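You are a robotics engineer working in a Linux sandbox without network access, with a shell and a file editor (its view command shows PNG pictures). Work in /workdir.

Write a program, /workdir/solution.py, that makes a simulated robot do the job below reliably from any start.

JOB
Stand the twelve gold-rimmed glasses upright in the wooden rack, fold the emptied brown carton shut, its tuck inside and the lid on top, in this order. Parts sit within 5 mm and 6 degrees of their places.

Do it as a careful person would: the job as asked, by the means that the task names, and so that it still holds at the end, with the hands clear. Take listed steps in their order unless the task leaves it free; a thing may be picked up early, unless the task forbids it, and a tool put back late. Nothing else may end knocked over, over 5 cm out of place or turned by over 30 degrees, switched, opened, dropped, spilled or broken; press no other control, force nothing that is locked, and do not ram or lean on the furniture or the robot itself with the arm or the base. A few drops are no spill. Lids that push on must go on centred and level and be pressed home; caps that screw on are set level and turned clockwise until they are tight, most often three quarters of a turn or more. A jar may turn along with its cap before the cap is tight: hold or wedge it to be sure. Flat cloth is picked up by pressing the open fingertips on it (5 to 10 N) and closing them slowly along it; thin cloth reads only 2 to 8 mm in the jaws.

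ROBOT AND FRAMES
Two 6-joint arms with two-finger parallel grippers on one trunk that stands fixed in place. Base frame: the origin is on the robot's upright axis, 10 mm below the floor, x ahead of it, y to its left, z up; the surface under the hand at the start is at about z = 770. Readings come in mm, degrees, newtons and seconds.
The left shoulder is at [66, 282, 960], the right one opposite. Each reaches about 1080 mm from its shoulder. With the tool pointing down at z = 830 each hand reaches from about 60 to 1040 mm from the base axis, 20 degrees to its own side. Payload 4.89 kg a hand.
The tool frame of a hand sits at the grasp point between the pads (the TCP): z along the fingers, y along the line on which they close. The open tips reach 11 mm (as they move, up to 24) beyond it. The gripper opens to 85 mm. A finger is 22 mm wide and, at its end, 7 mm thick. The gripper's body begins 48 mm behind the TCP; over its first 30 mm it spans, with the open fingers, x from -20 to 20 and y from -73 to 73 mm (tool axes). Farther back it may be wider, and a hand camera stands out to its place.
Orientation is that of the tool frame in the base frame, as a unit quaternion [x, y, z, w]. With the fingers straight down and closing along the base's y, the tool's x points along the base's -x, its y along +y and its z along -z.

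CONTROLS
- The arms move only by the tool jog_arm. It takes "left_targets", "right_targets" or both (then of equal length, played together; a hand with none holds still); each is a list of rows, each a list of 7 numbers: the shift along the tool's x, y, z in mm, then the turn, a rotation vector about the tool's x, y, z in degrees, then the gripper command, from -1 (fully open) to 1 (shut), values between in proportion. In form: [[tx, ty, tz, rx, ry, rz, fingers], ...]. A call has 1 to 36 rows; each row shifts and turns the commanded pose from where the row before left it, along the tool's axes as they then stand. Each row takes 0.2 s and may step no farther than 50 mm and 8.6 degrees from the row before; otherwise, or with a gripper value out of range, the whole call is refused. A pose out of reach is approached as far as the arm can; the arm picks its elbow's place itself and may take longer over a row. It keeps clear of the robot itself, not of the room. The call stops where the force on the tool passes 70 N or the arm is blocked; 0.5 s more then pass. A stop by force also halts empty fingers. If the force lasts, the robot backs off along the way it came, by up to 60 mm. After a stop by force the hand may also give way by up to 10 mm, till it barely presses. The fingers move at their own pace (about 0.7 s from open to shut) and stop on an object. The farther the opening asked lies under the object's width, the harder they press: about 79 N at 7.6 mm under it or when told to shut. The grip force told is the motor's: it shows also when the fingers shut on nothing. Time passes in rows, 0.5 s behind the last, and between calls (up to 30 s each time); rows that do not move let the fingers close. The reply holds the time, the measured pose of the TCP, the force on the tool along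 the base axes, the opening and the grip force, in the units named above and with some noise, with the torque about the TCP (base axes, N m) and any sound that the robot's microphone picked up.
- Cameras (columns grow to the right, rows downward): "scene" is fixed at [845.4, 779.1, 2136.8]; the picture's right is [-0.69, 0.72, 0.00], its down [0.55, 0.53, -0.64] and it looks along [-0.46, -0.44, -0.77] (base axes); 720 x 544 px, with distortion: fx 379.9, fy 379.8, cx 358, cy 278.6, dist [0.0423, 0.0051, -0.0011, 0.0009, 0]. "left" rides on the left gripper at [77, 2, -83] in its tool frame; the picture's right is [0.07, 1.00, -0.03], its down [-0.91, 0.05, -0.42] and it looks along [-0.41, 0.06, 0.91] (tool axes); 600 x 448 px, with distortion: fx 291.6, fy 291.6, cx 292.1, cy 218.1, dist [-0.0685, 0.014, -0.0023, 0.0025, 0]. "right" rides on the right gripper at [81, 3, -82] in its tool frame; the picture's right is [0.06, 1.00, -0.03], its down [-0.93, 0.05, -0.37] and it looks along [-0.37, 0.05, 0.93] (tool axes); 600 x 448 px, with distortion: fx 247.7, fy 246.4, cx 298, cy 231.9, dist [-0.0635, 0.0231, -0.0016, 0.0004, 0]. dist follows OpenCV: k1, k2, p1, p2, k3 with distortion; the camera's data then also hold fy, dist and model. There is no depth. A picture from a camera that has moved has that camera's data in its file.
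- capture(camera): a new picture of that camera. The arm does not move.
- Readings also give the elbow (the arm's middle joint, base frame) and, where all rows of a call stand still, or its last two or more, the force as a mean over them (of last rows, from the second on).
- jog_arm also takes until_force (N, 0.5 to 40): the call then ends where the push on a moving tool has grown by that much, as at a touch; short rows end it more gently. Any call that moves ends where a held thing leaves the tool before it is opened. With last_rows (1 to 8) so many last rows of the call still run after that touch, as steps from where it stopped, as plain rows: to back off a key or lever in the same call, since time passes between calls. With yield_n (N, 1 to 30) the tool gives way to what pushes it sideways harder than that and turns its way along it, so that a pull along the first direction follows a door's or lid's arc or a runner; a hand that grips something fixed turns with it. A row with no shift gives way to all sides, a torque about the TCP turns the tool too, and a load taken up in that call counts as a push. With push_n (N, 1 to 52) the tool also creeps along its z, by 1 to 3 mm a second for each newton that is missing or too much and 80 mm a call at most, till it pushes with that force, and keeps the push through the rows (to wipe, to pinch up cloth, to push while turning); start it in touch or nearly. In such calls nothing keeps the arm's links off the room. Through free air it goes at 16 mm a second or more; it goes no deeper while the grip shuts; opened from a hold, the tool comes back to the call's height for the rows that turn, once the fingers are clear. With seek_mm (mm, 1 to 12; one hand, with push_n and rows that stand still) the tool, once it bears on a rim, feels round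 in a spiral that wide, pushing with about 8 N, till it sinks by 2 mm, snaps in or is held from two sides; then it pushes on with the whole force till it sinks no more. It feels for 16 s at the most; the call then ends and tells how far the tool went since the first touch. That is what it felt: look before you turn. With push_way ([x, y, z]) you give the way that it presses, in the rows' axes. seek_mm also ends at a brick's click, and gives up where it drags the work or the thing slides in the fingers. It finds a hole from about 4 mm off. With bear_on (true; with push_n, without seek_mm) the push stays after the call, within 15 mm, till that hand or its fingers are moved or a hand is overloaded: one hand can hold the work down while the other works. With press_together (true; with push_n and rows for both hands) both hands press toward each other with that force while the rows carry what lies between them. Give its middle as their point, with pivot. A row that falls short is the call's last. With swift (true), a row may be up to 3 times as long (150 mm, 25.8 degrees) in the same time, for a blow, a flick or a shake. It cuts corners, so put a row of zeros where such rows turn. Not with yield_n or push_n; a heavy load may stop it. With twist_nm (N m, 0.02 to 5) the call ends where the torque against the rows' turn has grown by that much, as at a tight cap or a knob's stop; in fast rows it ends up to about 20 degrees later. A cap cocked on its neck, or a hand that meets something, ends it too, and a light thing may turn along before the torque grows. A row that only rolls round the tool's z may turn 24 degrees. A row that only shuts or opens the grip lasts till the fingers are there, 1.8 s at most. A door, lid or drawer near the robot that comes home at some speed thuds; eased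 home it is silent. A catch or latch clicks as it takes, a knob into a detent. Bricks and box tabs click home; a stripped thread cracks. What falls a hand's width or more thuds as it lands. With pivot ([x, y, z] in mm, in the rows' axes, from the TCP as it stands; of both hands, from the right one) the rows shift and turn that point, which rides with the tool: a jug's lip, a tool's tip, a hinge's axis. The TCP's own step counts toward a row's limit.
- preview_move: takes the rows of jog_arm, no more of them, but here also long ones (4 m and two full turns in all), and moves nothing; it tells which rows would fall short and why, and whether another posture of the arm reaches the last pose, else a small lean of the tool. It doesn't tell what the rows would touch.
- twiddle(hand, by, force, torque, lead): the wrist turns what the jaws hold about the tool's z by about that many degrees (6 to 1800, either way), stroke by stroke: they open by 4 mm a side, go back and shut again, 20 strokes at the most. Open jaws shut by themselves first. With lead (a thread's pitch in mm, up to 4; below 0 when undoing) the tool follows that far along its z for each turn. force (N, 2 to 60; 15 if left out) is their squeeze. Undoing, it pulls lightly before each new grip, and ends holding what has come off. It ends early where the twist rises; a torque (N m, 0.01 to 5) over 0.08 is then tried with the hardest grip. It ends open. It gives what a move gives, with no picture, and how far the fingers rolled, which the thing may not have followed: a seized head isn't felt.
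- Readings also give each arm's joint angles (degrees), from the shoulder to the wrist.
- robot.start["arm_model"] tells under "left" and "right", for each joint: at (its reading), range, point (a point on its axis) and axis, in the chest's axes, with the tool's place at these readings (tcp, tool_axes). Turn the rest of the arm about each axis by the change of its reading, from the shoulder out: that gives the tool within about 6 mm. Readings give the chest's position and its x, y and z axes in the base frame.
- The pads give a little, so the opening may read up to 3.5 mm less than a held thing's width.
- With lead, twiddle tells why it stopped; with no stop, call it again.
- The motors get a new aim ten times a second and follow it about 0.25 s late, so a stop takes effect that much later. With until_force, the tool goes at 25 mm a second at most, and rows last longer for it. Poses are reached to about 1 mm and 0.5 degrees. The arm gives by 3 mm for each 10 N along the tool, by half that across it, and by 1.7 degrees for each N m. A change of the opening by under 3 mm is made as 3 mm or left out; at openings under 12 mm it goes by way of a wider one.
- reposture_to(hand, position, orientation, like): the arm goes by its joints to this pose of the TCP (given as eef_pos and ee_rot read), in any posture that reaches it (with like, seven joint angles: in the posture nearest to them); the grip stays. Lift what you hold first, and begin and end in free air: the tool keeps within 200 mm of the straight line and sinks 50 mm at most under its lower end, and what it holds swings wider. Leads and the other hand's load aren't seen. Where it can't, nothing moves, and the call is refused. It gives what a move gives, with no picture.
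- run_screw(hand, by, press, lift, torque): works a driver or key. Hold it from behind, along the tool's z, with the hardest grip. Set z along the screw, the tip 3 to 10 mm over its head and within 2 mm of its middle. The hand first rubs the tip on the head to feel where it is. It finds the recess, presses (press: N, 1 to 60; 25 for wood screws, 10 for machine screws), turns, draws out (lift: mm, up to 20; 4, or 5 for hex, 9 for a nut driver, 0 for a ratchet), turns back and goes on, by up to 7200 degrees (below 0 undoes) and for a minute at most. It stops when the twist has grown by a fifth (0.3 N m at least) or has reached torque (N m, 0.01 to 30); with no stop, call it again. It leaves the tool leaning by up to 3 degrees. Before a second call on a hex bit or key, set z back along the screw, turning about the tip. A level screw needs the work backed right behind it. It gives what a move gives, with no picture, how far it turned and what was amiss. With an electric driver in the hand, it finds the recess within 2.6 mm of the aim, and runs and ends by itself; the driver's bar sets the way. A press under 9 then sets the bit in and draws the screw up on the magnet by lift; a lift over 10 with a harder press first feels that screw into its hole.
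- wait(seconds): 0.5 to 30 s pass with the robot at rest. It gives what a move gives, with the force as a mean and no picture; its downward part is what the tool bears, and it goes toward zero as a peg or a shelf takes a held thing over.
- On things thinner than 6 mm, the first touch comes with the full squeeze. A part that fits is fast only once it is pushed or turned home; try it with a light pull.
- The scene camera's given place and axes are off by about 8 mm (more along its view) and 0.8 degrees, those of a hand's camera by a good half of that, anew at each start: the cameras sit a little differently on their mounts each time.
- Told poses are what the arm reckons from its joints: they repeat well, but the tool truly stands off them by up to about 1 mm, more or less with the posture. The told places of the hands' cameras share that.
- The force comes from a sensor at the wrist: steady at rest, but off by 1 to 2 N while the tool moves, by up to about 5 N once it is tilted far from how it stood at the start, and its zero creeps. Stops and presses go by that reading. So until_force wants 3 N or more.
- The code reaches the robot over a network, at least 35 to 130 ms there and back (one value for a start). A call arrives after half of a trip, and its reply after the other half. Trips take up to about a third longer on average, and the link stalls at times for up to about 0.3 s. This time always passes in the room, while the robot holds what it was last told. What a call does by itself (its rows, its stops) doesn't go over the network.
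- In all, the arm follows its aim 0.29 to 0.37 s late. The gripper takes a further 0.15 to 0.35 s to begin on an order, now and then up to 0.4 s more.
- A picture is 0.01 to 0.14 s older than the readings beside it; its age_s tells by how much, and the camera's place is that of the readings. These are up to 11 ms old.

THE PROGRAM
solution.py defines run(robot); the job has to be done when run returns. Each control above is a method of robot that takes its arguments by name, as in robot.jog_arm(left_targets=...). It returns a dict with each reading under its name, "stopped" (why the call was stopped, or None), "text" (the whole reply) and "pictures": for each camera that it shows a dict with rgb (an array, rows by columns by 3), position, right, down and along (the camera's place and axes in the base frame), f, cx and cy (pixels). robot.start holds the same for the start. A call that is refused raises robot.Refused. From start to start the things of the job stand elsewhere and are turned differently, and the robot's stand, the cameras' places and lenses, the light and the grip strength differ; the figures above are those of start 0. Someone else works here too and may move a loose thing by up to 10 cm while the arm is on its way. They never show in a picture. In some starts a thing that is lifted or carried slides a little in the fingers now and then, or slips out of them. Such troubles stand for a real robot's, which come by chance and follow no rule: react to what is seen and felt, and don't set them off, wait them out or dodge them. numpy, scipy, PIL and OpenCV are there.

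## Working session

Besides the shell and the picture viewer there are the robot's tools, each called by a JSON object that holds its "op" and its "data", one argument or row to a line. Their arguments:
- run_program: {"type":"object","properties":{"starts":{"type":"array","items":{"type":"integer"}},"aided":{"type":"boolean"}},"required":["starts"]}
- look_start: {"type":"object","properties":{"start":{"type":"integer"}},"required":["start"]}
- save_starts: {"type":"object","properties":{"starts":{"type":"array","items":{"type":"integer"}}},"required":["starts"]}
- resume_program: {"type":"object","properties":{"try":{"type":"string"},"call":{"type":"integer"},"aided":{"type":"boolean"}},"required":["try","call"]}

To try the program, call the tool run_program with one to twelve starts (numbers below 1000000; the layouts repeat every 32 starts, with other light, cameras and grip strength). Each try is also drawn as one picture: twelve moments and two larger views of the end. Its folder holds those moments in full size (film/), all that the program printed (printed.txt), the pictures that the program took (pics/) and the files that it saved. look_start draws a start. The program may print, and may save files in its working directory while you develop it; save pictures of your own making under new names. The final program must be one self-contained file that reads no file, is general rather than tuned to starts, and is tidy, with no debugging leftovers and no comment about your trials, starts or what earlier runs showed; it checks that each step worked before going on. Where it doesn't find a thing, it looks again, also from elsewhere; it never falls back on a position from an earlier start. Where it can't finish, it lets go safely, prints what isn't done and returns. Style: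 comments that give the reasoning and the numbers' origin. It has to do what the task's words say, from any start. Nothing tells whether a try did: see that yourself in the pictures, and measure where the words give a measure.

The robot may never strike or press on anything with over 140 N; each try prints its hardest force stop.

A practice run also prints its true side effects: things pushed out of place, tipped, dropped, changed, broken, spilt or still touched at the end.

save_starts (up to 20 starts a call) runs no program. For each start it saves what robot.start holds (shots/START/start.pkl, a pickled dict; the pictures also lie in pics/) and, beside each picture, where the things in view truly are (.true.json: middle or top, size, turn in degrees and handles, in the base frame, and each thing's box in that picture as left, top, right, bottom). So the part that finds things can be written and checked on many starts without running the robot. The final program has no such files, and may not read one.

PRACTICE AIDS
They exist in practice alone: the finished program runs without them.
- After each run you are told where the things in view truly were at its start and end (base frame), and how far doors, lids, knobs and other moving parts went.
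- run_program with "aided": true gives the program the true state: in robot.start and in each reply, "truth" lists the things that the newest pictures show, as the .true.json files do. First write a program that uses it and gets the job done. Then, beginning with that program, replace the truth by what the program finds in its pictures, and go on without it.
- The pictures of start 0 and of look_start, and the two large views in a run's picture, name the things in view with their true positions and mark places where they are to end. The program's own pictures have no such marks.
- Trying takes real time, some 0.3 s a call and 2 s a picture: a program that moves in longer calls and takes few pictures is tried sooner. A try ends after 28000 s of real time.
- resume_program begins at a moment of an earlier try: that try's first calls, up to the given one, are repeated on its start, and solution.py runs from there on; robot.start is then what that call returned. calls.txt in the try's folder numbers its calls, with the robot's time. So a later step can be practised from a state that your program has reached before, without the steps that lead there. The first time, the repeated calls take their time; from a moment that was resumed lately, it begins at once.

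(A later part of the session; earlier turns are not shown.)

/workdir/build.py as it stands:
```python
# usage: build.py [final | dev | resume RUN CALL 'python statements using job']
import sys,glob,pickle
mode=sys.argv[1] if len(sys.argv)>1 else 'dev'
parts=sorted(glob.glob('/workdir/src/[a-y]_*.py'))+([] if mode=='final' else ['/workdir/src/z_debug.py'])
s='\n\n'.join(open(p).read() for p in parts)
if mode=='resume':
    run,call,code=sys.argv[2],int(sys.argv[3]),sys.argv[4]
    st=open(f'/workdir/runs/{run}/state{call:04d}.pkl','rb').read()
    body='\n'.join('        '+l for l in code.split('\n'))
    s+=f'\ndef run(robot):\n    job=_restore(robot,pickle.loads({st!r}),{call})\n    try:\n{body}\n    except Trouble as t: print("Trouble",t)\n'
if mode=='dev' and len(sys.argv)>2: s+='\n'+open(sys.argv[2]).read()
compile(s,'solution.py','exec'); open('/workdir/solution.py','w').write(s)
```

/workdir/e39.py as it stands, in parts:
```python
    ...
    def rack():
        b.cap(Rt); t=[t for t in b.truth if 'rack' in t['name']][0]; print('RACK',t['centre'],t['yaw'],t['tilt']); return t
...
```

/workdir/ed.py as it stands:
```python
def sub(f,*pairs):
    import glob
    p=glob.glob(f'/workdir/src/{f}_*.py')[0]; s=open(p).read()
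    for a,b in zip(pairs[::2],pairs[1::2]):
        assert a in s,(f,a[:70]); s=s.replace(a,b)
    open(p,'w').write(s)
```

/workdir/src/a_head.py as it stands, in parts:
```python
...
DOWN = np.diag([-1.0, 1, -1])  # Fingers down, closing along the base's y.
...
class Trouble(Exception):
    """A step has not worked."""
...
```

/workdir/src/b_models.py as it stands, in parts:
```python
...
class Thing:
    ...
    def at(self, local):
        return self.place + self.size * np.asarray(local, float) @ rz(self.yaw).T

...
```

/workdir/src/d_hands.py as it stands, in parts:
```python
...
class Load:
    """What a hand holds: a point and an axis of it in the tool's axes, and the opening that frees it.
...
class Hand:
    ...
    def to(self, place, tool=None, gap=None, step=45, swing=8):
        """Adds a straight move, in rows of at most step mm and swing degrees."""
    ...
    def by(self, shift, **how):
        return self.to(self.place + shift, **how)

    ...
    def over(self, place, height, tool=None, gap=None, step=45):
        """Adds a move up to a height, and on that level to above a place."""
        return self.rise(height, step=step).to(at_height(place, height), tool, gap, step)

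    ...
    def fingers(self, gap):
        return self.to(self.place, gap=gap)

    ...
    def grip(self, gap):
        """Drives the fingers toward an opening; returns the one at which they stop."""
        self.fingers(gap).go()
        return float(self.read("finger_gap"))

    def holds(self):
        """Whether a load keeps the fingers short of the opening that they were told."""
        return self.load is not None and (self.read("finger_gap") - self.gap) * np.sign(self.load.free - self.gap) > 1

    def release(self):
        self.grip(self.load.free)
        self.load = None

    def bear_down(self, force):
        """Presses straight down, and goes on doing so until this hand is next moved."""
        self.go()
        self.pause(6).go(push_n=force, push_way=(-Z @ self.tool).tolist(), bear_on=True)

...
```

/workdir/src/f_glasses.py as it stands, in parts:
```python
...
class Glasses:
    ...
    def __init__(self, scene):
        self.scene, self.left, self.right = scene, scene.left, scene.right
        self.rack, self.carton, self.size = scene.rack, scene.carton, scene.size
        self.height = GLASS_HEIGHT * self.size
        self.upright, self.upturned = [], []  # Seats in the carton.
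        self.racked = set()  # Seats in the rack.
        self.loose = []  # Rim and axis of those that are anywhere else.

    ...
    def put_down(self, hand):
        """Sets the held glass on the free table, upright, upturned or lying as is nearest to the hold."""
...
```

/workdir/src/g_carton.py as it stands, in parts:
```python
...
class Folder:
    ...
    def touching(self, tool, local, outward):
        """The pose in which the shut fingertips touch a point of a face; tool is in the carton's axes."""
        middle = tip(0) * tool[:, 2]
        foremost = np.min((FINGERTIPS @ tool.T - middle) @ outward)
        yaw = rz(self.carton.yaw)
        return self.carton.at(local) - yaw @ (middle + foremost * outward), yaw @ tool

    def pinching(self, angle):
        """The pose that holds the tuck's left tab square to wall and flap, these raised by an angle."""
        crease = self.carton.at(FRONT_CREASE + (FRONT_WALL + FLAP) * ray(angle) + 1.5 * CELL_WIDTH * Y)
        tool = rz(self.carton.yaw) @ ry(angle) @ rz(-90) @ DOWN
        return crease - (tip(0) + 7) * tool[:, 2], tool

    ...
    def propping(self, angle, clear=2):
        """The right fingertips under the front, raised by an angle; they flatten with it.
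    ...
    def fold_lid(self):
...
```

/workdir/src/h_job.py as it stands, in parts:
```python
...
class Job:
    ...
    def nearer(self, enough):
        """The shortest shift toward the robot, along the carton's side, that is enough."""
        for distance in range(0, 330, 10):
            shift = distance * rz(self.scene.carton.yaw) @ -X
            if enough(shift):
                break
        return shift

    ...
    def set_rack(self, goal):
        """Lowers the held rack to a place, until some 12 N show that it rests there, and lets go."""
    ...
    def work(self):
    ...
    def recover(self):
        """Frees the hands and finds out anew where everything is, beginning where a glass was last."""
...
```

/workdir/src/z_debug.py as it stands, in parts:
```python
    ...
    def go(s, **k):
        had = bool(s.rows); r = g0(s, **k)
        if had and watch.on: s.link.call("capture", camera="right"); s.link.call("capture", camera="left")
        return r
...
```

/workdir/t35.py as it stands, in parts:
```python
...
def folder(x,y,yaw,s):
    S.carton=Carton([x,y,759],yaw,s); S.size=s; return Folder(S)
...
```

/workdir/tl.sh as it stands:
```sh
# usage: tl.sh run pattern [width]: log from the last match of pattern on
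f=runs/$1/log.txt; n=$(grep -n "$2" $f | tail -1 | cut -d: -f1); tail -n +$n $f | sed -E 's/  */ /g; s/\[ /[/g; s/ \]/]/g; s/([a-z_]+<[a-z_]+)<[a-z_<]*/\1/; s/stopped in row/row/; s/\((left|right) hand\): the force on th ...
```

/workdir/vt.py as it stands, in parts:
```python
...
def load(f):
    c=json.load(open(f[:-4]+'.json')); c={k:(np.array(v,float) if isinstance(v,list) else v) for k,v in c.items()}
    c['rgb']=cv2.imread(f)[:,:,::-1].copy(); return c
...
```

View /workdir/v/a.png

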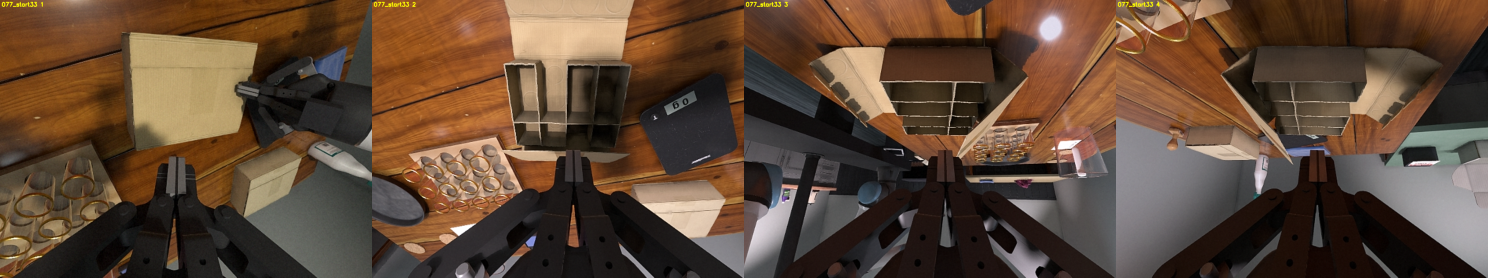

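```bash
cd /workdir && python3 - <<'E'
from ed import sub
sub('g','''    def pull(self, shift):''','''    def spread(self):
        """Opens a carton that has sprung back from a fold: pushes the lid upright and strokes the front flat."""
        hand = self.left
        place, tool = self.touching(DOWN, [-30, 0, 115], Z)
        hand.over(place, self.carton.at(230 * Z)[2], tool, 0)
        for u, w in ((-30, 115), (120, 115), (-103, 115), (-103, 8), (-172, 9), (-160, 115)):
            hand.to(*self.touching(DOWN, [u, 0, w], Z), step=10)
        hand.go()

    def pull(self, shift):''','''        hand.grip(0)
''','''        if not 0.7 < hand.grip(0) < 4:  # The squeezed card reads 1.5 mm.
            raise Trouble("the fingers missed the tuck")
''')
sub('h','''        folder.pull(lambda: self.nearer(enough)''','''        if self.fold_begun:
            folder.spread()
        self.fold_begun = True
        folder.pull(lambda: self.nearer(enough)''','self.holding_lid = self.weighted = self.done','self.fold_begun = self.holding_lid = self.weighted = self.done',
'''            if hand.holds():
                self.glasses.put_down(hand)
            else:
                hand.load = None
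                hand.by(-40 * hand.tool[:, 2], step=10)
''','''            if hand.holds() and hand.load.name == "glass":
                self.glasses.put_down(hand)
            elif hand.holds() and hand.load.name == "rack":
                hand.by(8 * Z, step=2)
                self.set_rack(self.scene.home)
            else:
                if hand.load:
                    hand.release()
                hand.by(-40 * hand.tool[:, 2], step=10)
''','Load(hand, rack.place, Z, gap)','Load(hand, rack.place, Z, gap, "rack")')
sub('d','def __init__(self, hand, point, axis, free):','def __init__(self, hand, point, axis, free, name="glass"):','''self.point, self.axis, self.free = (point - place) @ tool, axis @ tool, free''','''self.point, self.axis, self.free, self.name = (point - place) @ tool, axis @ tool, free, name''')
sub('g','''        if not 0.7 < hand.grip(0)''','''        hand.load = Load(hand, place, Z, 14, "tuck")
        if not 0.7 < hand.grip(0)''','''        left.fingers(14).by(-35 * left.tool[:, 2], step=12).go()''','''        left.release()
        left.by(-35 * left.tool[:, 2], step=12).go()''')
sub('h','''            self.left.to(*self.folder.pinching(0)).fingers(30).by(60 * Z)
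''','''            self.left.to(*self.folder.pinching(0)).release()
''')
E
cat > /tmp/code.txt <<'E'
f=job.folder; right=job.right; left=job.left
right.to(*f.propping(180),swing=3); right.bear_down(15)
f.fold_lid(); job.fold_begun=True
job.recover(); job.work()
E
python3 build.py resume 075_start33 552 "$(cat /tmp/code.txt)"
```

```text
(no output)
```

{"op": "resume_program", "data": {
  "try": "075_start33",
  "call": 552,
  "aided": true
}}

```text
start 33: the program ran to its end; ended at 1326 s after 36 calls; force stops 0; side effects: dozen carton tuck is still touched; picture: runs/078_start33/film.png
truly, at the start (base frame, mm): wooden glass rack middle [757.0, -51.0, 770.0], turned -94.0 degrees; gold-rimmed shot glass middle [911.0, 291.0, 795.0], turned -107.0 degrees; gold-rimmed shot glass middle [896.0, 241.0, 795.0], turned -107.0 degrees; gold-rimmed shot glass middle [880.0, 191.0, 795.0], turned -107.0 degrees; gold-rimmed shot glass middle [864.0, 142.0, 795.0], turned -107.0 degrees; gold-rimmed shot glass middle [860.0, 307.0, 795.0], turned -107.0 degrees; gold-rimmed shot glass middle [845.0, 257.0, 795.0], turned -107.0 degrees; gold-rimmed shot glass middle [829.0, 207.0, 795.0], turned -107.0 degrees; gold-rimmed shot glass middle [813.0, 158.0, 795.0], turned -107.0 degrees; gold-rimmed shot glass middle [809.0, 323.0, 795.0], turned -107.0 degrees; gold-rimmed shot glass middle [793.0, 273.0, 795.0], turned -107.0 degrees; gold-rimmed shot glass middle [778.0, 223.0, 795.0], turned -107.0 degrees; gold-rimmed shot glass middle [762.0, 174.0, 795.0], turned -107.0 degrees; brown carton middle [837.0, 232.0, 794.0], turned -107.0 degrees; kitchen scale tare button middle [705.0, 451.0, 780.0], slid to -0.0 (shut 0.0, open 2.0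); kitchen scale middle [769.0, 530.0, 770.0], turned -71.0 degrees
truly, at the end (base frame, mm): wooden glass rack middle [749.0, -48.0, 770.0], turned -94.0 degrees; gold-rimmed shot glass middle [681.0, -138.0, 801.0], turned -107.0 degrees; gold-rimmed shot glass middle [743.0, -143.0, 801.0], turned 48.0 degrees; gold-rimmed shot glass middle [750.0, -17.0, 801.0], turned -106.0 degrees; gold-rimmed shot glass middle [747.0, -79.0, 801.0], turned 48.0 degrees; gold-rimmed shot glass middle [805.0, -146.0, 801.0], turned 55.0 degrees; gold-rimmed shot glass middle [683.0, -75.0, 801.0], turned -107.0 degrees; gold-rimmed shot glass middle [810.0, -83.0, 801.0], turned 99.0 degrees; gold-rimmed shot glass middle [755.0, 46.0, 801.0], turned -106.0 degrees; gold-rimmed shot glass middle [690.0, -12.0, 801.0], turned -106.0 degrees; gold-rimmed shot glass middle [812.0, -20.0, 801.0], turned -102.0 degrees; gold-rimmed shot glass middle [693.0, 49.0, 801.0], turned -107.0 degrees; gold-rimmed shot glass middle [818.0, 43.0, 801.0], turned 36.0 degrees; brown carton middle [615.0, 274.0, 794.0], turned -107.0 degrees; brown carton slotted tuck middle [454.0, 323.0, 845.0], turned to -13.9 degrees (shut 0.0, open 80.0); brown carton top flap middle [465.0, 320.0, 817.0], turned to 71.8 degrees (shut 0.0, open 100.0)
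truly, parts that move: kitchen scale tare button slides from 0 (shut) to 2 (open) mm: -0 at the start, -0 to -0 on the way, -0 at the end; brown carton top flap turns from 0 (shut) to 100 (open) degrees: -0 at the start, -0 to 83.9 on the way, 71.8 at the end; brown carton slotted tuck turns from 0 (shut) to 80 (open) degrees: -4.3 at the start, -13.9 to -4.3 on the way, -13.9 at the end; brown carton lid turns from 0 (shut) to 100 (open) degrees: -0 at the start, -0 to 92.7 on the way, 92.7 at the end; brown carton back wall turns from 0 (shut) to 90 (open) degrees: 41 at the start, 41 to 88.6 on the way, 88.6 at the end; brown carton front wall turns from 0 (shut) to 90 (open) degrees: 90 at the start, 90 to 90 on the way, 90 at the end
Trouble a pose was out of reach
```

```bash
cd /workdir && bash tl.sh 078_start33 "== fold " 120 | grep -E "CAP|==|!!|fit|lowest|set_rack|spread" | head -60
```

```text
== fold () after call 573
c574 l t1292 spread<fold [683.3 257.4 902.1] e [218. -64.2 0.9] F [-0.8 0.1 1.5] gap 0.0 
c575 l t1300 spread<fold [453.7 324.7 793.1] e [-11.6 3.1 -108.1] F [-0.9 -0.3 1.7] gap 0.0 
c576 l t1303 spread<fold [465.7 322.3 901.3] e [0.4 0.7 0.1] F [-1.1 0.5 0.7] gap 0.0 
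c578 CAP 5 left look<approach C[621,275,794]-107/0 stuck=-4.3 fwall=90.0
 fit carton[622.1 275.9 759.9] -16.4 1.019 q0.96 seen0.82
== raise_front () after call 581
c583 CAP 6 right look<pin C[619,275,794]-107/0 stuck=-10.5 tflap=76.7
 fit carton[619.6 274. 759.9] -16.6 1.019 q0.95 seen1.00
 lowest 62.3
!! TROUBLE raise_front Trouble('a pose was out of reach')
```

```bash
cd /workdir && ls && wc -l src/*.py && cat build.py && cat tl.sh
```

```text
build.py
dev.py
dv.py
e1.py
e10.py
e11.py
e12.py
e13.py
e14.py
e15.py
e16.py
e17.py
e18.py
e19.py
e2.py
e20.py
e21.py
e22.py
e23.py
e24.py
e25.py
e26.py
e27.py
e28.py
e29.py
e3.py
e30.py
e31.py
e32.py
e33.py
e34.py
e35.py
e36.py
e37.py
e38.py
e39.py
e4.py
e40.py
e5.py
e6.py
e7.py
e8.py
e8b.py
e9.py
ed.py
fallback0.py
gl.sh
hd.py
hp.py
kin.py
l2.sh
lg.sh
lib.py
mc.py
off.py
pics
pre.py
runs
shots
solution.py
src
src_070
src_old
start0
summ.py
t1.py
t10.py
t11.py
t12.py
t13.py
t14.py
t15.py
t16.py
t17.py
t18.py
t19.py
t2.py
t20.py
t21.py
t3.py
t30.py
t31.py
t32.py
t33.py
t34.py
t35.py
t36.py
t4.py
t5.py
t6.py
t7.py
t8.py
t9.py
tl.sh
up.py
v
vt.py
x1.py
x2.py
   75 src/a_head.py
   94 src/b_models.py
  272 src/c_vision.py
  194 src/d_hands.py
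  104 src/e_scene.py
  281 src/f_glasses.py
  126 src/g_carton.py
  218 src/h_job.py
   72 src/z_debug.py
 1436 total
# usage: build.py [final | dev | resume RUN CALL 'python statements using job']
import sys,glob,pickle
mode=sys.argv[1] if len(sys.argv)>1 else 'dev'
parts=sorted(glob.glob('/workdir/src/[a-y]_*.py'))+([] if mode=='final' else ['/workdir/src/z_debug.py'])
s='\n\n'.join(open(p).read() for p in parts)
if mode=='resume':
    run,call,code=sys.argv[2],int(sys.argv[3]),sys.argv[4]
    st=open(f'/workdir/runs/{run}/state{call:04d}.pkl','rb').read()
    body='\n'.join('        '+l for l in code.split('\n'))
    s+=f'\ndef run(robot):\n    job=_restore(robot,pickle.loads({st!r}),{call})\n    try:\n{body}\n    except Trouble as t: print("Trouble",t)\n'
if mode=='dev' and len(sys.argv)>2: s+='\n'+open(sys.argv[2]).read()
compile(s,'solution.py','exec'); open('/workdir/solution.py','w').write(s)
# usage: tl.sh run pattern [width]: log from the last match of pattern on
f=runs/$1/log.txt; n=$(grep -n "$2" $f | tail -1 | cut -d: -f1); tail -n +$n $f | sed -E 's/  */ /g; s/\[ /[/g; s/ \]/]/g; s/([a-z_]+<[a-z_]+)<[a-z_<]*/\1/; s/stopped in row/row/; s/\((left|right) hand\): the force on the tool chan.*/touch/; s/ tilt \[-?0. -?0. -?0.\]//' | grep -v "TROUBLE \(unpack\|fold \|weigh\)" | cut -c1-${3:-150}
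```

```bash
cd /workdir && cat src/a_head.py src/b_models.py src/d_hands.py
```

```text
"""Stands twelve shot glasses from their carton in the rack, then folds the carton shut.

1. The hand cameras find rack and carton by their outlines; several views give their size, the
   table's height and how each camera sits on its mount.
2. The left hand racks the upright glasses, holding them from inside. It hands the upturned ones
   to the right hand, which turns them over.
3. Both hands fold the carton: front wall and flap with the tuck inside, then the lid on top.
4. The card has no catch and springs open when let go, so the rack is stood on the lid as a weight.

Units are mm, degrees and newtons. A thing's own axes are u (away from the robot), v (to the left)
and w (up from what it stands on). Its measures are those at size 1, taken from camera views and by
touch; the size that is found, the same for all three kinds of things, scales them.
"""
import contextlib
import copy
import itertools
import re

import cv2
import numpy as np
from scipy import fft
from scipy.ndimage import gaussian_filter1d
from scipy.optimize import least_squares
from scipy.spatial.distance import cdist
from scipy.spatial.transform import Rotation

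X, Y, Z = np.eye(3)
DOWN = np.diag([-1.0, 1, -1])  # Fingers down, closing along the base's y.
TABLE = 770  # As told, to within 2 cm: it only starts the search.


class Trouble(Exception):
    """A step has not worked."""


def unit(v):
    v = np.asarray(v, float)
    return v / np.linalg.norm(v, axis=-1, keepdims=True)


def apart(a, b):
    """The distance between two points, seen from above."""
    return np.hypot(a[0] - b[0], a[1] - b[1])


def at_height(point, z):
    return np.array([point[0], point[1], z])


def turn(vector):
    return Rotation.from_rotvec(vector, degrees=True).as_matrix()


def rx(angle):
    return turn(angle * X)


def ry(angle):
    return turn(angle * Y)


def rz(angle):
    return turn(angle * Z)


def around(count, axis=Z):
    """Points on the unit circle round an axis."""
    first = unit(np.cross(axis, [0.8, 0.36, 0.48]))  # Any direction along which no axis lies.
    a = np.linspace(0, 2 * np.pi, count, endpoint=False)[:, None]
    return np.cos(a) * first + np.sin(a) * np.cross(axis, first)


def tip(gap):
    """How far the fingertips reach past the TCP: 11 mm open, 24 mm shut, on 57.5 mm links."""
    return np.sqrt(57.5**2 - (gap / 2 - 5.5) ** 2) - 33
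# ---------------------------------------------------------------------------------- the things

SEATS = list(itertools.product(range(3), range(4)))  # Row and column of a cell or a pocket.
GLASS_HEIGHT, GLASS_RIM, GLASS_FOOT = 63.3, 45.8, 39.0  # The foot's width is taken 11 mm up.
RACK_HALF, RACK_TOP, POCKET_DEPTH = (96.6, 127.5), 18.0, 10.0
CARTON_HALF, CARTON_TOP, CELL_WIDTH = (81.5, 103.6), 65.3, 51.3
FRONT_WALL, FLAP, BACK_WALL, LID = 66.0, 53.0, 68.0, 124.0  # From crease to crease.
FLAP_TOP, LID_TOP = 69.0, 71.0  # Heights when shut.


def pocket(seat):
    """The middle of a pocket's mouth, in the rack's axes."""
    return np.array([61.8 * (seat[0] - 1), 61.8 * (seat[1] - 1.5), RACK_TOP])


def cell(seat):
    """The top of a glass in a cell, in the carton's axes; it is level with the dividers."""
    return np.array([52.8 * (seat[0] - 1), CELL_WIDTH * (seat[1] - 1.5), CARTON_TOP])


def glass_outline():
    """Points on the foot's edge, the rim and both sides of a glass seen along y, and short strokes along them."""
    foot, rim = np.array([18.5, 0, -31]), np.array([22.7, 0, 31])
    circles = np.array([rz(angle) @ end for end in (foot, rim) for angle in range(15, 360, 30)])
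    side, rise = np.linspace(foot, rim, 9)[1::2], np.tile((rim - foot) / 4, (4, 1))
    return (np.vstack([circles, side, side @ rz(180)]),
            np.vstack([np.radians(30) * np.cross(Z, circles), rise, rise @ rz(180)]))


GLASS_POINTS, GLASS_STROKES = glass_outline()


def stroke(start, end, height):
    """Points 5 mm apart on a level line, and their normals, to the left of it."""
    a, b = np.array([*start, height], float), np.array([*end, height], float)
    points = np.linspace(a, b, int(np.linalg.norm(b - a) / 5) + 1)[1:-1]
    return points, np.tile(np.cross(Z, unit(b - a)), (len(points), 1))


class Thing:
    """Something that stands level and is known by the outline of its top."""

    def __init__(self, place, yaw, size):
        self.place, self.yaw, self.size = np.array(place, float), yaw, size

    def at(self, local):
        return self.place + self.size * np.asarray(local, float) @ rz(self.yaw).T

    def local(self, point):
        return (point - self.place) @ rz(self.yaw) / self.size

    def corners(self):
        return self.at([[i * self.half[0], j * self.half[1], 0] for i in (-1, 1) for j in (-1, 1)])

    def covers(self, points):
        return np.all(np.abs(self.local(points)[..., :2]) < self.half, -1)

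    def edges(self):
        return self.at(self.points), self.normals @ rz(self.yaw).T


def rectangle(half, height):
    """Four strokes with their normals inward."""
    corners = np.array([(-1, -1), (1, -1), (1, 1), (-1, 1)]) * half
    return [stroke(corners[k - 1], corners[k], height) for k in range(4)]


def rack_outline():
    """The board's edge and the pockets' mouths; the normals point to the paler side, the board."""
    mouths = [(pocket(seat) + 21.1 * around(20), around(20)) for seat in SEATS]
    return map(np.vstack, zip(*rectangle(RACK_HALF, RACK_TOP), *mouths))


def carton_outline():
    """The pale cut edges of walls and dividers. Rows 0 and 1 have no divider between them."""
    parts = [stroke((-79, CELL_WIDTH * k), (79, CELL_WIDTH * k), CARTON_TOP) for k in range(-2, 3)]
    for u, columns in ((-79, (0, 2, 3)), (26, (0, 1, 2, 3)), (78.6, (0, 1, 3))):
        parts += [stroke((u, CELL_WIDTH * (j - 2)), (u, CELL_WIDTH * (j - 1)), CARTON_TOP) for j in columns]
    return map(np.vstack, zip(*parts))


class Rack(Thing):
    name, half, top, ridged = "rack", RACK_HALF, RACK_TOP, False
    points, normals = rack_outline()


class Carton(Thing):
    name, half, top, ridged = "carton", CARTON_HALF, CARTON_TOP, True
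    points, normals = carton_outline()


class ShutCarton(Thing):
    name, half, top, ridged = "shut carton", CARTON_HALF, (FLAP_TOP + LID_TOP) / 2, False
    points, normals = map(np.vstack, zip(*rectangle(half, top)))
# -------------------------------------------------------------------------------------- moving

# The corners of the shut fingertips, in the tool's axes.
FINGERTIPS = np.array([[i * x, j * y, z] for x, y, z in ((11, 6.5, 24), (7.5, 13.5, 18))
                       for i in (-1, 1) for j in (-1, 1)])


def angles(tool):
    """An orientation as its lean from straight down (about x and y) and its twist.

    Moves that are straight in these angles never wind the wrist past its half turn.
    """
    axis = np.cross(-Z, tool[:, 2])
    sine = np.linalg.norm(axis)
    lean = axis / max(sine, 1e-9) * np.degrees(np.arctan2(sine, -tool[2, 2]))
    twist = turn(-lean) @ tool @ DOWN.T
    return np.array([lean[0], lean[1], np.degrees(np.arctan2(twist[1, 0], twist[0, 0]))])


def oriented(lean_x, lean_y, twist):
    return turn([lean_x, lean_y, 0]) @ rz(twist) @ DOWN


def leaning(heading, lean):
    """Fingers that point down and toward a heading, with the camera on their upper side."""
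    return rz(heading + 180) @ ry(lean) @ DOWN


class Load:
    """What a hand holds: a point and an axis of it in the tool's axes, and the opening that frees it.

    For a glass these are the rim's middle and the way from foot to rim.
    """

    def __init__(self, hand, point, axis, free, name="glass"):
        place, tool = hand.measured()
        self.point, self.axis, self.free, self.name = (point - place) @ tool, axis @ tool, free, name

    def slant(self):
        """The lean of the tool at which the axis points straight down."""
        return np.degrees(np.arctan2(-self.axis[0], self.axis[2]))


class Link:
    """The robot with its latest readings and its two hands."""

    def __init__(self, robot):
        self.robot, self.reply = robot, dict(robot.start)
        self.left = Hand(self, "left", [500, 300, TABLE + 230], DOWN)
        self.right = Hand(self, "right", [420, -320, TABLE + 230], rz(-90) @ DOWN)
        self.moved_last = self.left

    def call(self, control, **arguments):
        try:
            self.reply.update(getattr(self.robot, control)(**arguments))
        except self.robot.Refused as refusal:
            raise Trouble(f"a move was refused: {refusal}") from refusal
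        return self.reply


class Hand:
    """Gathers moves to poses in the base frame as rows, and plays them in as few calls as it can."""

    def __init__(self, link, side, *rest):
        self.link, self.side, self.rest = link, side, rest
        self.rows, self.mount, self.load = [], np.zeros(6), None
        self.gap = float(self.read("finger_gap"))
        self.settle()
        start = link.reply
        picture = start["pictures"][side]
        self.eye = (picture["position"] - self.place) @ self.tool
        self.lens = self.tool.T @ np.column_stack([picture[k] for k in ("right", "down", "along")])
        self.shoulder = np.add(start["chest position"], start["arm_model"][side]["point"][0])

    def read(self, name):
        return np.array(self.link.reply[f"{self.side}_{name}"], float)

    def measured(self):
        return self.read("eef_pos"), Rotation.from_quat(self.read("ee_rot")).as_matrix()

    def settle(self):
        """Plans on from the measured pose, which takes the arm's error out of short moves."""
        self.place, self.tool = self.measured()
        return self

    def spare(self, place, tool=DOWN):
        """By how much the arm is short of being stretched at a pose, less 12 mm to be safe.

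        By the arm model, upper arm and forearm make 817 mm. The wrist lies 255 mm behind the TCP,
        133 mm beside their plane and 100 mm from their end, square to the tool.
        """
        wrist = place - 255 * tool[:, 2] - self.shoulder
        out = np.sqrt(wrist[:2] @ wrist[:2] - 133**2)
        offset = 100 * unit([-tool[2, 2], tool[:2, 2] @ unit(wrist[:2])])
        return 817 - np.linalg.norm([out, wrist[2]] - offset) - 12

    def to(self, place, tool=None, gap=None, step=45, swing=8):
        """Adds a straight move, in rows of at most step mm and swing degrees."""
        self.gap = self.gap if gap is None else gap
        first, last = angles(self.tool), angles(self.tool if tool is None else tool)
        shift = place - self.place
        for count in itertools.count(max(1, int(np.ceil(np.linalg.norm(shift) / step)))):
            tools = [oriented(*a) for a in np.linspace(first, last, count + 1)]
            turns = Rotation.from_matrix([a.T @ b for a, b in zip(tools, tools[1:])]).as_rotvec(degrees=True)
            if np.linalg.norm(turns, axis=1).max() <= swing:
                break
        fingers = np.clip(1 - self.gap / 42.5, -1, 1)
        self.rows += [np.r_[shift @ a / count, b, fingers].tolist() for a, b in zip(tools, turns)]
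        self.place, self.tool = self.place + shift, tools[-1]
        return self

    def by(self, shift, **how):
        return self.to(self.place + shift, **how)

    def rise(self, height, **how):
        return self.by(max(height - self.place[2], 0) * Z, **how)

    def over(self, place, height, tool=None, gap=None, step=45):
        """Adds a move up to a height, and on that level to above a place."""
        return self.rise(height, step=step).to(at_height(place, height), tool, gap, step)

    def pause(self, rows=1):
        for _ in range(rows):
            self.to(self.place)
        return self

    def fingers(self, gap):
        return self.to(self.place, gap=gap)

    def park(self):
        return self.rise(TABLE + 170).to(*self.rest)

    def aim(self, target, distance, tool):
        """Adds a move that shows a point in the upper part of the picture, clear of the fingers."""
        place = target - tool @ (self.eye + distance * self.lens @ unit([0, -0.22, 1]))
        inward = unit(at_height(self.shoulder - place, 0))
        return self.to(place + max(20 - self.spare(place, tool), 0) * inward, tool)

    def go(self, **options):
        """Plays the gathered rows. Returns whether a touch that was asked for ended them."""
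        rows, self.rows, self.link.moved_last = self.rows, [], self
        for first in range(0, len(rows), 36):
            part = rows[first:first + 36]
            reply = self.link.call("jog_arm", **{f"{self.side}_targets": part}, **options)
            why = reply["stopped"] or ("a pose was out of reach" if "out of reach" in reply["text"] else "")
            if why:
                row = re.search(r"row (\d+)", why)
                self.gap = 42.5 * (1 - part[min(int(row[1]), len(part)) - 1 if row else -1][6])
                self.link.left.settle()  # A stop resets what both hands were told.
                self.link.right.settle()
                if "as much as was asked" in why:
                    return True
                raise Trouble(why)
        return False

    def arrive(self):
        self.go()
        return self.settle()

    def feel(self, shift, force=4, step=3):
        """Moves slowly until something is touched; returns whether it was."""
        self.go()
        return self.by(shift, step=step).go(until_force=force)

    def grip(self, gap):
        """Drives the fingers toward an opening; returns the one at which they stop."""
        self.fingers(gap).go()
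        return float(self.read("finger_gap"))

    def holds(self):
        """Whether a load keeps the fingers short of the opening that they were told."""
        return self.load is not None and (self.read("finger_gap") - self.gap) * np.sign(self.load.free - self.gap) > 1

    def release(self):
        self.grip(self.load.free)
        self.load = None

    def bear_down(self, force):
        """Presses straight down, and goes on doing so until this hand is next moved."""
        self.go()
        self.pause(6).go(push_n=force, push_way=(-Z @ self.tool).tolist(), bear_on=True)

    def lowest(self):
        """The measured height of the shut fingertips."""
        place, tool = self.measured()
        return place[2] + np.min(FINGERTIPS @ tool[2])

    def look(self):
        """Ends the gathered moves, in free air, and takes a picture once the hand is still."""
        if self.rows:
            self.pause().go()
        picture = self.link.call("capture", camera=self.side)["pictures"][self.side]
        self.settle()
        return View(picture, self.mount, self.place, self.tool, float(self.read("finger_gap")))
```

```bash
cd /workdir && cat src/g_carton.py src/h_job.py
```

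```text
# ---------------------------------------------------------------------------------- the carton

FRONT_CREASE, BACK_CREASE = np.array([-CARTON_HALF[0], 0, 2]), np.array([CARTON_HALF[0], 0, 2])
RAISED = 35  # The front is let go at this angle, where its spring is too weak to tip the carton.
WIDE_OPEN = 162  # With the back wall flat the lid's crease keeps it at about 155 degrees.
LID_HOLD = 75  # The v at which the left hand holds the lid: far left, to leave room for the rack.


def ray(angle):
    """A direction square to the creases, in the carton's axes: 0 is toward the robot, 90 up."""
    return ry(angle) @ -X


class Folder:
    """Pulls and folds the carton."""

    def __init__(self, scene):
        self.scene, self.left, self.right = scene, scene.left, scene.right
        self.carton, self.size = scene.carton, scene.size

    def touching(self, tool, local, outward):
        """The pose in which the shut fingertips touch a point of a face; tool is in the carton's axes."""
        middle = tip(0) * tool[:, 2]
        foremost = np.min((FINGERTIPS @ tool.T - middle) @ outward)
        yaw = rz(self.carton.yaw)
        return self.carton.at(local) - yaw @ (middle + foremost * outward), yaw @ tool

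    def pinching(self, angle):
        """The pose that holds the tuck's left tab square to wall and flap, these raised by an angle."""
        crease = self.carton.at(FRONT_CREASE + (FRONT_WALL + FLAP) * ray(angle) + 1.5 * CELL_WIDTH * Y)
        tool = rz(self.carton.yaw) @ ry(angle) @ rz(-90) @ DOWN
        return crease - (tip(0) + 7) * tool[:, 2], tool

    def spread(self):
        """Opens a carton that has sprung back from a fold: pushes the lid upright and strokes the front flat."""
        hand = self.left
        place, tool = self.touching(DOWN, [-30, 0, 115], Z)
        hand.over(place, self.carton.at(230 * Z)[2], tool, 0)
        for u, w in ((-30, 115), (120, 115), (-103, 115), (-103, 8), (-172, 9), (-160, 115)):
            hand.to(*self.touching(DOWN, [u, 0, w], Z), step=10)
        hand.go()

    def pull(self, shift):
        """Pinches the tuck, which also bends it square, and pulls the carton by shift(); keeps hold."""
        hand, carton = self.left, self.carton
        hand.rise(self.scene.table + 170)
        self.scene.approach(hand, carton, lambda: (carton.at([-130, 50, 190]), self.pinching(0)[1], 40))
        place, tool = self.pinching(0)
        hand.to(place + 30 * Z, tool).arrive().to(place + 25 * Z, tool).to(place, step=12)
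        hand.load = Load(hand, place, Z, 14, "tuck")
        if not 0.7 < hand.grip(0) < 4:  # The squeezed card reads 1.5 mm.
            raise Trouble("the fingers missed the tuck")
        carton.place = carton.place + shift()
        hand.to(*self.pinching(3), step=10).pause(2).go()

    def press(self, hand, height, part):
        """Bears on a part that should then lie at a height; under 15 N the fingers give by some 2 mm."""
        hand.bear_down(15)
        if abs(hand.lowest() + 2 - self.carton.at(height * Z)[2]) > 5:
            raise Trouble(f"the {part} does not lie flat")

    def pin(self, hand, tool, viewpoint, v):
        """Holds the carton down where two dividers cross; empty, it tips sooner than its creases bend."""
        if not self.scene.follow(hand.to(*self.touching(tool, viewpoint, Z), 0).look(), self.carton, 15):
            raise Trouble("the carton did not stay in place")
        hand.to(*self.touching(tool, [26, v, CARTON_TOP + 30], Z)).by(-27 * self.size * Z, step=15)
        self.press(hand, CARTON_TOP, "carton")

    def propping(self, angle, clear=2):
        """The right fingertips under the front, raised by an angle; they flatten with it.

        They begin 19 mm from the flap's end and slide to 13 mm past its crease, so the wall rises first.
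        """
        along = np.interp(angle, (RAISED, 75, 90, 180), (34, 10, 10, 29))
        sideways = np.interp(angle, (RAISED, 75, 120, 180), (45, 30, 30, 38))
        forward = np.interp(angle, (RAISED, 75, 120, 180), (46, 30, 30, 15))
        outward = ray(angle - 90)
        local = FRONT_CREASE + FRONT_WALL * ray(min(angle, 90)) + along * ray(angle) + clear * outward - 25 * Y
        return self.touching(oriented(sideways, -forward, -15), local, outward)

    def raise_front(self):
        """Lifts the front by the pinched tuck until the right hand can prop it from below."""
        left, right = self.left, self.right
        self.pin(right, oriented(35, 0, 0), [10, -60, 180], -CELL_WIDTH)
        for angle in np.linspace(4, RAISED, 9):
            left.to(*self.pinching(angle))
        left.go()
        place, tool = self.propping(RAISED, 12)  # A touch would bend the tuck while that is pinched.
        before = place + rz(self.carton.yaw) @ (55 * ray(RAISED) - 70 * Y)  # From the right, clear of the left arm.
        right.over(before, self.carton.at(155 * Z)[2], tool).arrive().to(before, tool).to(place, tool, step=15).go()
        left.release()
        left.by(-35 * left.tool[:, 2], step=12).go()

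    def fold_flap(self):
        right = self.right
        self.pin(self.left, rz(-90) @ DOWN, [0, 50, 180], 0)
        for angle in np.linspace(RAISED, 180, 36):
            right.to(*self.propping(angle))
        self.press(right, FLAP_TOP, "flap")

    def behind_lid(self, angle):
        """The left fingertips behind the lid, 27 mm from its end, when it is raised by an angle.

        The open back stands anywhere from half up to flat. This path starts behind the flat one,
        stands the lid up, and then folds the wall with it, so it gathers the back wherever it is.
        """
        wall = min(angle, 90)
        local = BACK_CREASE + BACK_WALL * ray(90 + wall) + LID * ray(angle) - 27 * ray(wall) + LID_HOLD * Y
        return self.touching(rx(np.interp(angle, (20, 70), (-25, 0))) @ rz(-90) @ DOWN, local, ray(wall + 90))

    def fold_lid(self):
        left, carton = self.left, self.carton
        clear = carton.at(200 * Z)[2] + 30
        place, tool = self.behind_lid(WIDE_OPEN)
        left.rise(clear).arrive().over(place, clear, tool).to(place + 100 * Z, step=25)
        if left.feel(-100 * Z, force=6, step=5):
            raise Trouble("something is in the way behind the lid")
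        for angle in np.linspace(WIDE_OPEN, 2, 36):
            left.to(*self.behind_lid(angle))
        self.press(left, LID_TOP, "lid")
        view = self.right.by(40 * Z, step=10).aim(carton.at([0, -20, LID_TOP]), 290, rz(carton.yaw) @ oriented(25, 0, 0)).look()
        shut = ShutCarton(carton.place, carton.yaw, carton.size)
        found = self.scene.sight(view, shut, 6)
        if not found or agreement(view, found, shut.normals[:, 0] > 0.5, reach=5) < 0.5:
            raise Trouble("the flap did not stay under the lid")
        carton.place, carton.yaw = found.place, found.yaw
# ------------------------------------------------------------------------------------- the job

MIDDLE = [(1, 1), (1, 2)]  # The wall between these pockets is the rack's only handle.


class Job:
    """The steps in their order. Each takes up from the state that is known, so it can follow a recovery."""

    def __init__(self, link):
        self.link, self.left, self.right = link, link.left, link.right
        self.scene = Scene(link)
        self.glasses = self.folder = self.fold_before = None
        self.shut = False  # Folded, and held so by the left hand or the rack.
        self.fold_begun = self.holding_lid = self.weighted = self.done = False

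    def find(self):
        scene = self.scene
        scene.survey()
        glasses = Glasses(scene)
        glasses.sort()
        shares = tuple(zip((self.left, self.right), glasses.shares(len(glasses.upright))))
        shift = self.nearer(lambda shift: all(hand.spare(at_height(glasses.seated(seat), glasses.clear()) + shift) > 0
                                              for hand, seats in shares for seat in seats))
        scene.home = Rack(scene.rack.place + shift, scene.rack.yaw, scene.size)
        # Folding needs room: the right wrist from the jug behind the rack, the left hand behind the
        # lid, where only the place that the lid has left is sure to be free.
        self.fold_before = min(scene.rack.place[0] - 40, scene.carton.place[0] - 130)
        self.glasses, self.folder = glasses, Folder(scene)

    def nearer(self, enough):
        """The shortest shift toward the robot, along the carton's side, that is enough."""
        for distance in range(0, 330, 10):
            shift = distance * rz(self.scene.carton.yaw) @ -X
            if enough(shift):
                break
        return shift

    def beside_rack(self, limit):
        """The shift sideways, up to a limit, that leaves 20 mm between the carton's track and the rack."""
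        carton = self.scene.carton
        room = -(carton.local(self.scene.rack.corners())[:, 1].max() + CARTON_HALF[1]) * carton.size
        return np.clip(20 - room, -limit, limit) * rz(carton.yaw) @ Y

    def take_rack(self):
        """Grips the rack with the right hand; glasses in its middle pockets wait on the table meanwhile."""
        scene, glasses, hand, rack = self.scene, self.glasses, self.right, self.scene.rack
        hand.rise(glasses.clear())
        for seat in sorted(glasses.racked & set(MIDDLE)):
            view = scene.approach(hand, rack, lambda: (glasses.seated(seat) + 75 * Z, rz(rack.yaw) @ DOWN, 3))
            glasses.racked.remove(seat)
            glasses.take_from_inside(hand, view, glasses.seated(seat))
            glasses.loose.append(glasses.put_down(hand))
        gap = 44 * rack.size
        scene.approach(hand, rack, lambda: (rack.at(140 * Z), rz(rack.yaw) @ DOWN, gap))
        hand.to(rack.at(RACK_TOP * Z) + (tip(gap) + 70) * Z, rz(rack.yaw) @ DOWN)
        if not hand.feel(-65 * Z, step=10):
            hand.feel(-22 * Z, step=2)
        if abs(hand.place[2] - tip(gap) - rack.at((RACK_TOP - POCKET_DEPTH) * Z)[2]) > 4:
            raise Trouble("the fingers did not get into the rack's pockets")
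        if abs(hand.by(2 * Z).grip(0) - 23.6 * rack.size) > 4:  # The wall's width at the pads' edges.
            hand.grip(gap)
            raise Trouble("the fingers missed the rack")
        hand.load = Load(hand, rack.place, Z, gap, "rack")

    def set_rack(self, goal):
        """Lowers the held rack to a place, until some 12 N show that it rests there, and lets go."""
        hand, rack = self.right, self.scene.rack
        tool = rz(goal.yaw) @ DOWN
        place = goal.place - tool @ hand.load.point
        hand.to(at_height(place, hand.place[2]), tool, step=10, swing=4).arrive()
        if not hand.feel(place - 10 * Z - hand.place, force=12, step=2) or abs(hand.place[2] - place[2]) > 4:
            raise Trouble("the rack did not come to rest")
        hand.release()
        hand.rise(goal.place[2] + 140, step=15).go()
        rack.place, rack.yaw = goal.place.copy(), goal.yaw

    def bring_in_reach(self):
        scene, glasses = self.scene, self.glasses

        def carton_shift():
            return self.nearer(lambda shift: all(
                self.left.spare(scene.carton.at(cell(seat)) + (glasses.height + 16) * Z + shift) > 0
                for seat in glasses.upright + glasses.upturned))

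        if carton_shift().any():
            self.folder.pull(lambda: carton_shift() - 10 * X + self.beside_rack(40))
            self.left.to(*self.folder.pinching(0)).release()
            scene.locate(self.left, scene.carton, DOWN)
        if scene.moved(scene.rack, scene.home) > 9 and not self.weighted:
            self.left.park().go()
            self.take_rack()
            self.right.by(8 * Z, step=2)
            self.set_rack(scene.home)
            self.right.park().go()

    def unpack(self):
        glasses = self.glasses
        while len(glasses.racked) < len(SEATS):
            if glasses.missing():
                raise Trouble("a glass was not found")
            if glasses.loose:
                glasses.rack_loose()
                continue
            self.bring_in_reach()
            if glasses.upright:
                glasses.rack_upright()
            else:
                glasses.rack_upturned()

    def rack_on_lid(self):
        """The rack as it is to stand: across the carton, 10 mm beside the left hand's fingers."""
        carton = self.scene.carton
        place = carton.at([-20, LID_HOLD - RACK_HALF[0] - 20 / carton.size, LID_TOP])
        return Rack(place, carton.yaw + 90, carton.size)

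    def fold(self):
        carton, folder = self.scene.carton, self.folder

        def enough(shift):
            shift = shift + self.beside_rack(120)
            poses = ((self.right, self.rack_on_lid().at([0, -31, 150]), DOWN),
                     (self.left, *folder.pinching(RAISED)), (self.left, *folder.behind_lid(WIDE_OPEN)))
            return carton.place[0] + shift[0] < self.fold_before and all(
                hand.spare(place + shift, tool) > (0 if hand is self.right else 30) for hand, place, tool in poses)

        if self.fold_begun:
            folder.spread()
        self.fold_begun = True
        folder.pull(lambda: self.nearer(enough) + self.beside_rack(120))
        folder.raise_front()
        folder.fold_flap()
        folder.fold_lid()
        self.shut = self.holding_lid = True

    def weigh_down(self):
        """Stands the rack on the lid. It turns 80 mm nearer, clear of the jug, and comes in from the side."""
        hand, carton, goal = self.right, self.scene.carton, self.rack_on_lid()
        self.take_rack()
        hand.by(12 * Z, step=3).rise(goal.place[2] + hand.load.point[2] + 22, step=8)
        hand.by(80 * rz(carton.yaw) @ -X, step=10).to(hand.place, rz(goal.yaw) @ DOWN, swing=4)
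        hand.to(carton.at(carton.local(hand.place) * [1, 0, 1] + carton.local(goal.place) * Y), step=10)
        self.set_rack(goal)
        self.weighted = True

    def leave_lid(self):
        way = rz(self.scene.carton.yaw)
        self.holding_lid = False
        self.left.by(way @ [0, 10, 20], step=4).by(way @ [0, 70, 40]).park().go()

    def work(self):
        if not self.glasses:
            self.find()
        glasses = self.glasses
        if not self.shut:
            self.unpack()
            self.fold()
        if not self.weighted:
            self.weigh_down()
        if self.holding_lid:
            while glasses.loose and glasses.loose[-1][1][2] > STANDING:
                glasses.rack_loose()
            self.leave_lid()
        self.unpack()
        glasses.count_racked()
        if glasses.missing():
            raise Trouble("not all glasses stand in the rack")
        self.done = True

    def free_hands(self):
        """Puts down what the hands hold and takes them out of the way; one that holds the lid stays."""
        hands = [self.right] if self.holding_lid else [self.right, self.left]
        for hand in sorted(hands, key=lambda hand: (hand.holds(), hand is not self.link.moved_last)):
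            hand.rows = []
            hand.settle()
            if hand.holds() and hand.load.name == "glass":
                self.glasses.put_down(hand)
            elif hand.holds() and hand.load.name == "rack":
                hand.by(8 * Z, step=2)
                self.set_rack(self.scene.home)
            else:
                if hand.load:
                    hand.release()
                hand.by(-40 * hand.tool[:, 2], step=10)
            hand.park().go()

    def recover(self):
        """Frees the hands and finds out anew where everything is, beginning where a glass was last."""
        scene, glasses = self.scene, self.glasses
        last = self.link.moved_last.measured()[0]
        self.free_hands()
        if not glasses:
            return
        glasses.loose = []
        glasses.count_racked()
        if not self.shut:
            scene.locate(self.left, scene.carton, DOWN)
            self.left.park().go()
        for area in (last, scene.yard()[0], scene.carton.at(-40 * X), scene.home.at(-60 * Y), scene.carton.at(-260 * X)):
            hand = self.left if area[1] > 0 and not self.holding_lid else self.right
            if glasses.missing() > 0:
                while glasses.look_for_one(hand, area) and glasses.missing() > 0:
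                    pass
                hand.park().go()
        if glasses.missing():
            raise Trouble("a glass was not found")


def run(robot):
    job = Job(Link(robot))
    for attempt in range(8):
        try:
            if attempt:
                job.recover()
            job.work()
            print("Done.")
            return
        except Trouble as trouble:
            print("Trouble:", trouble)
```

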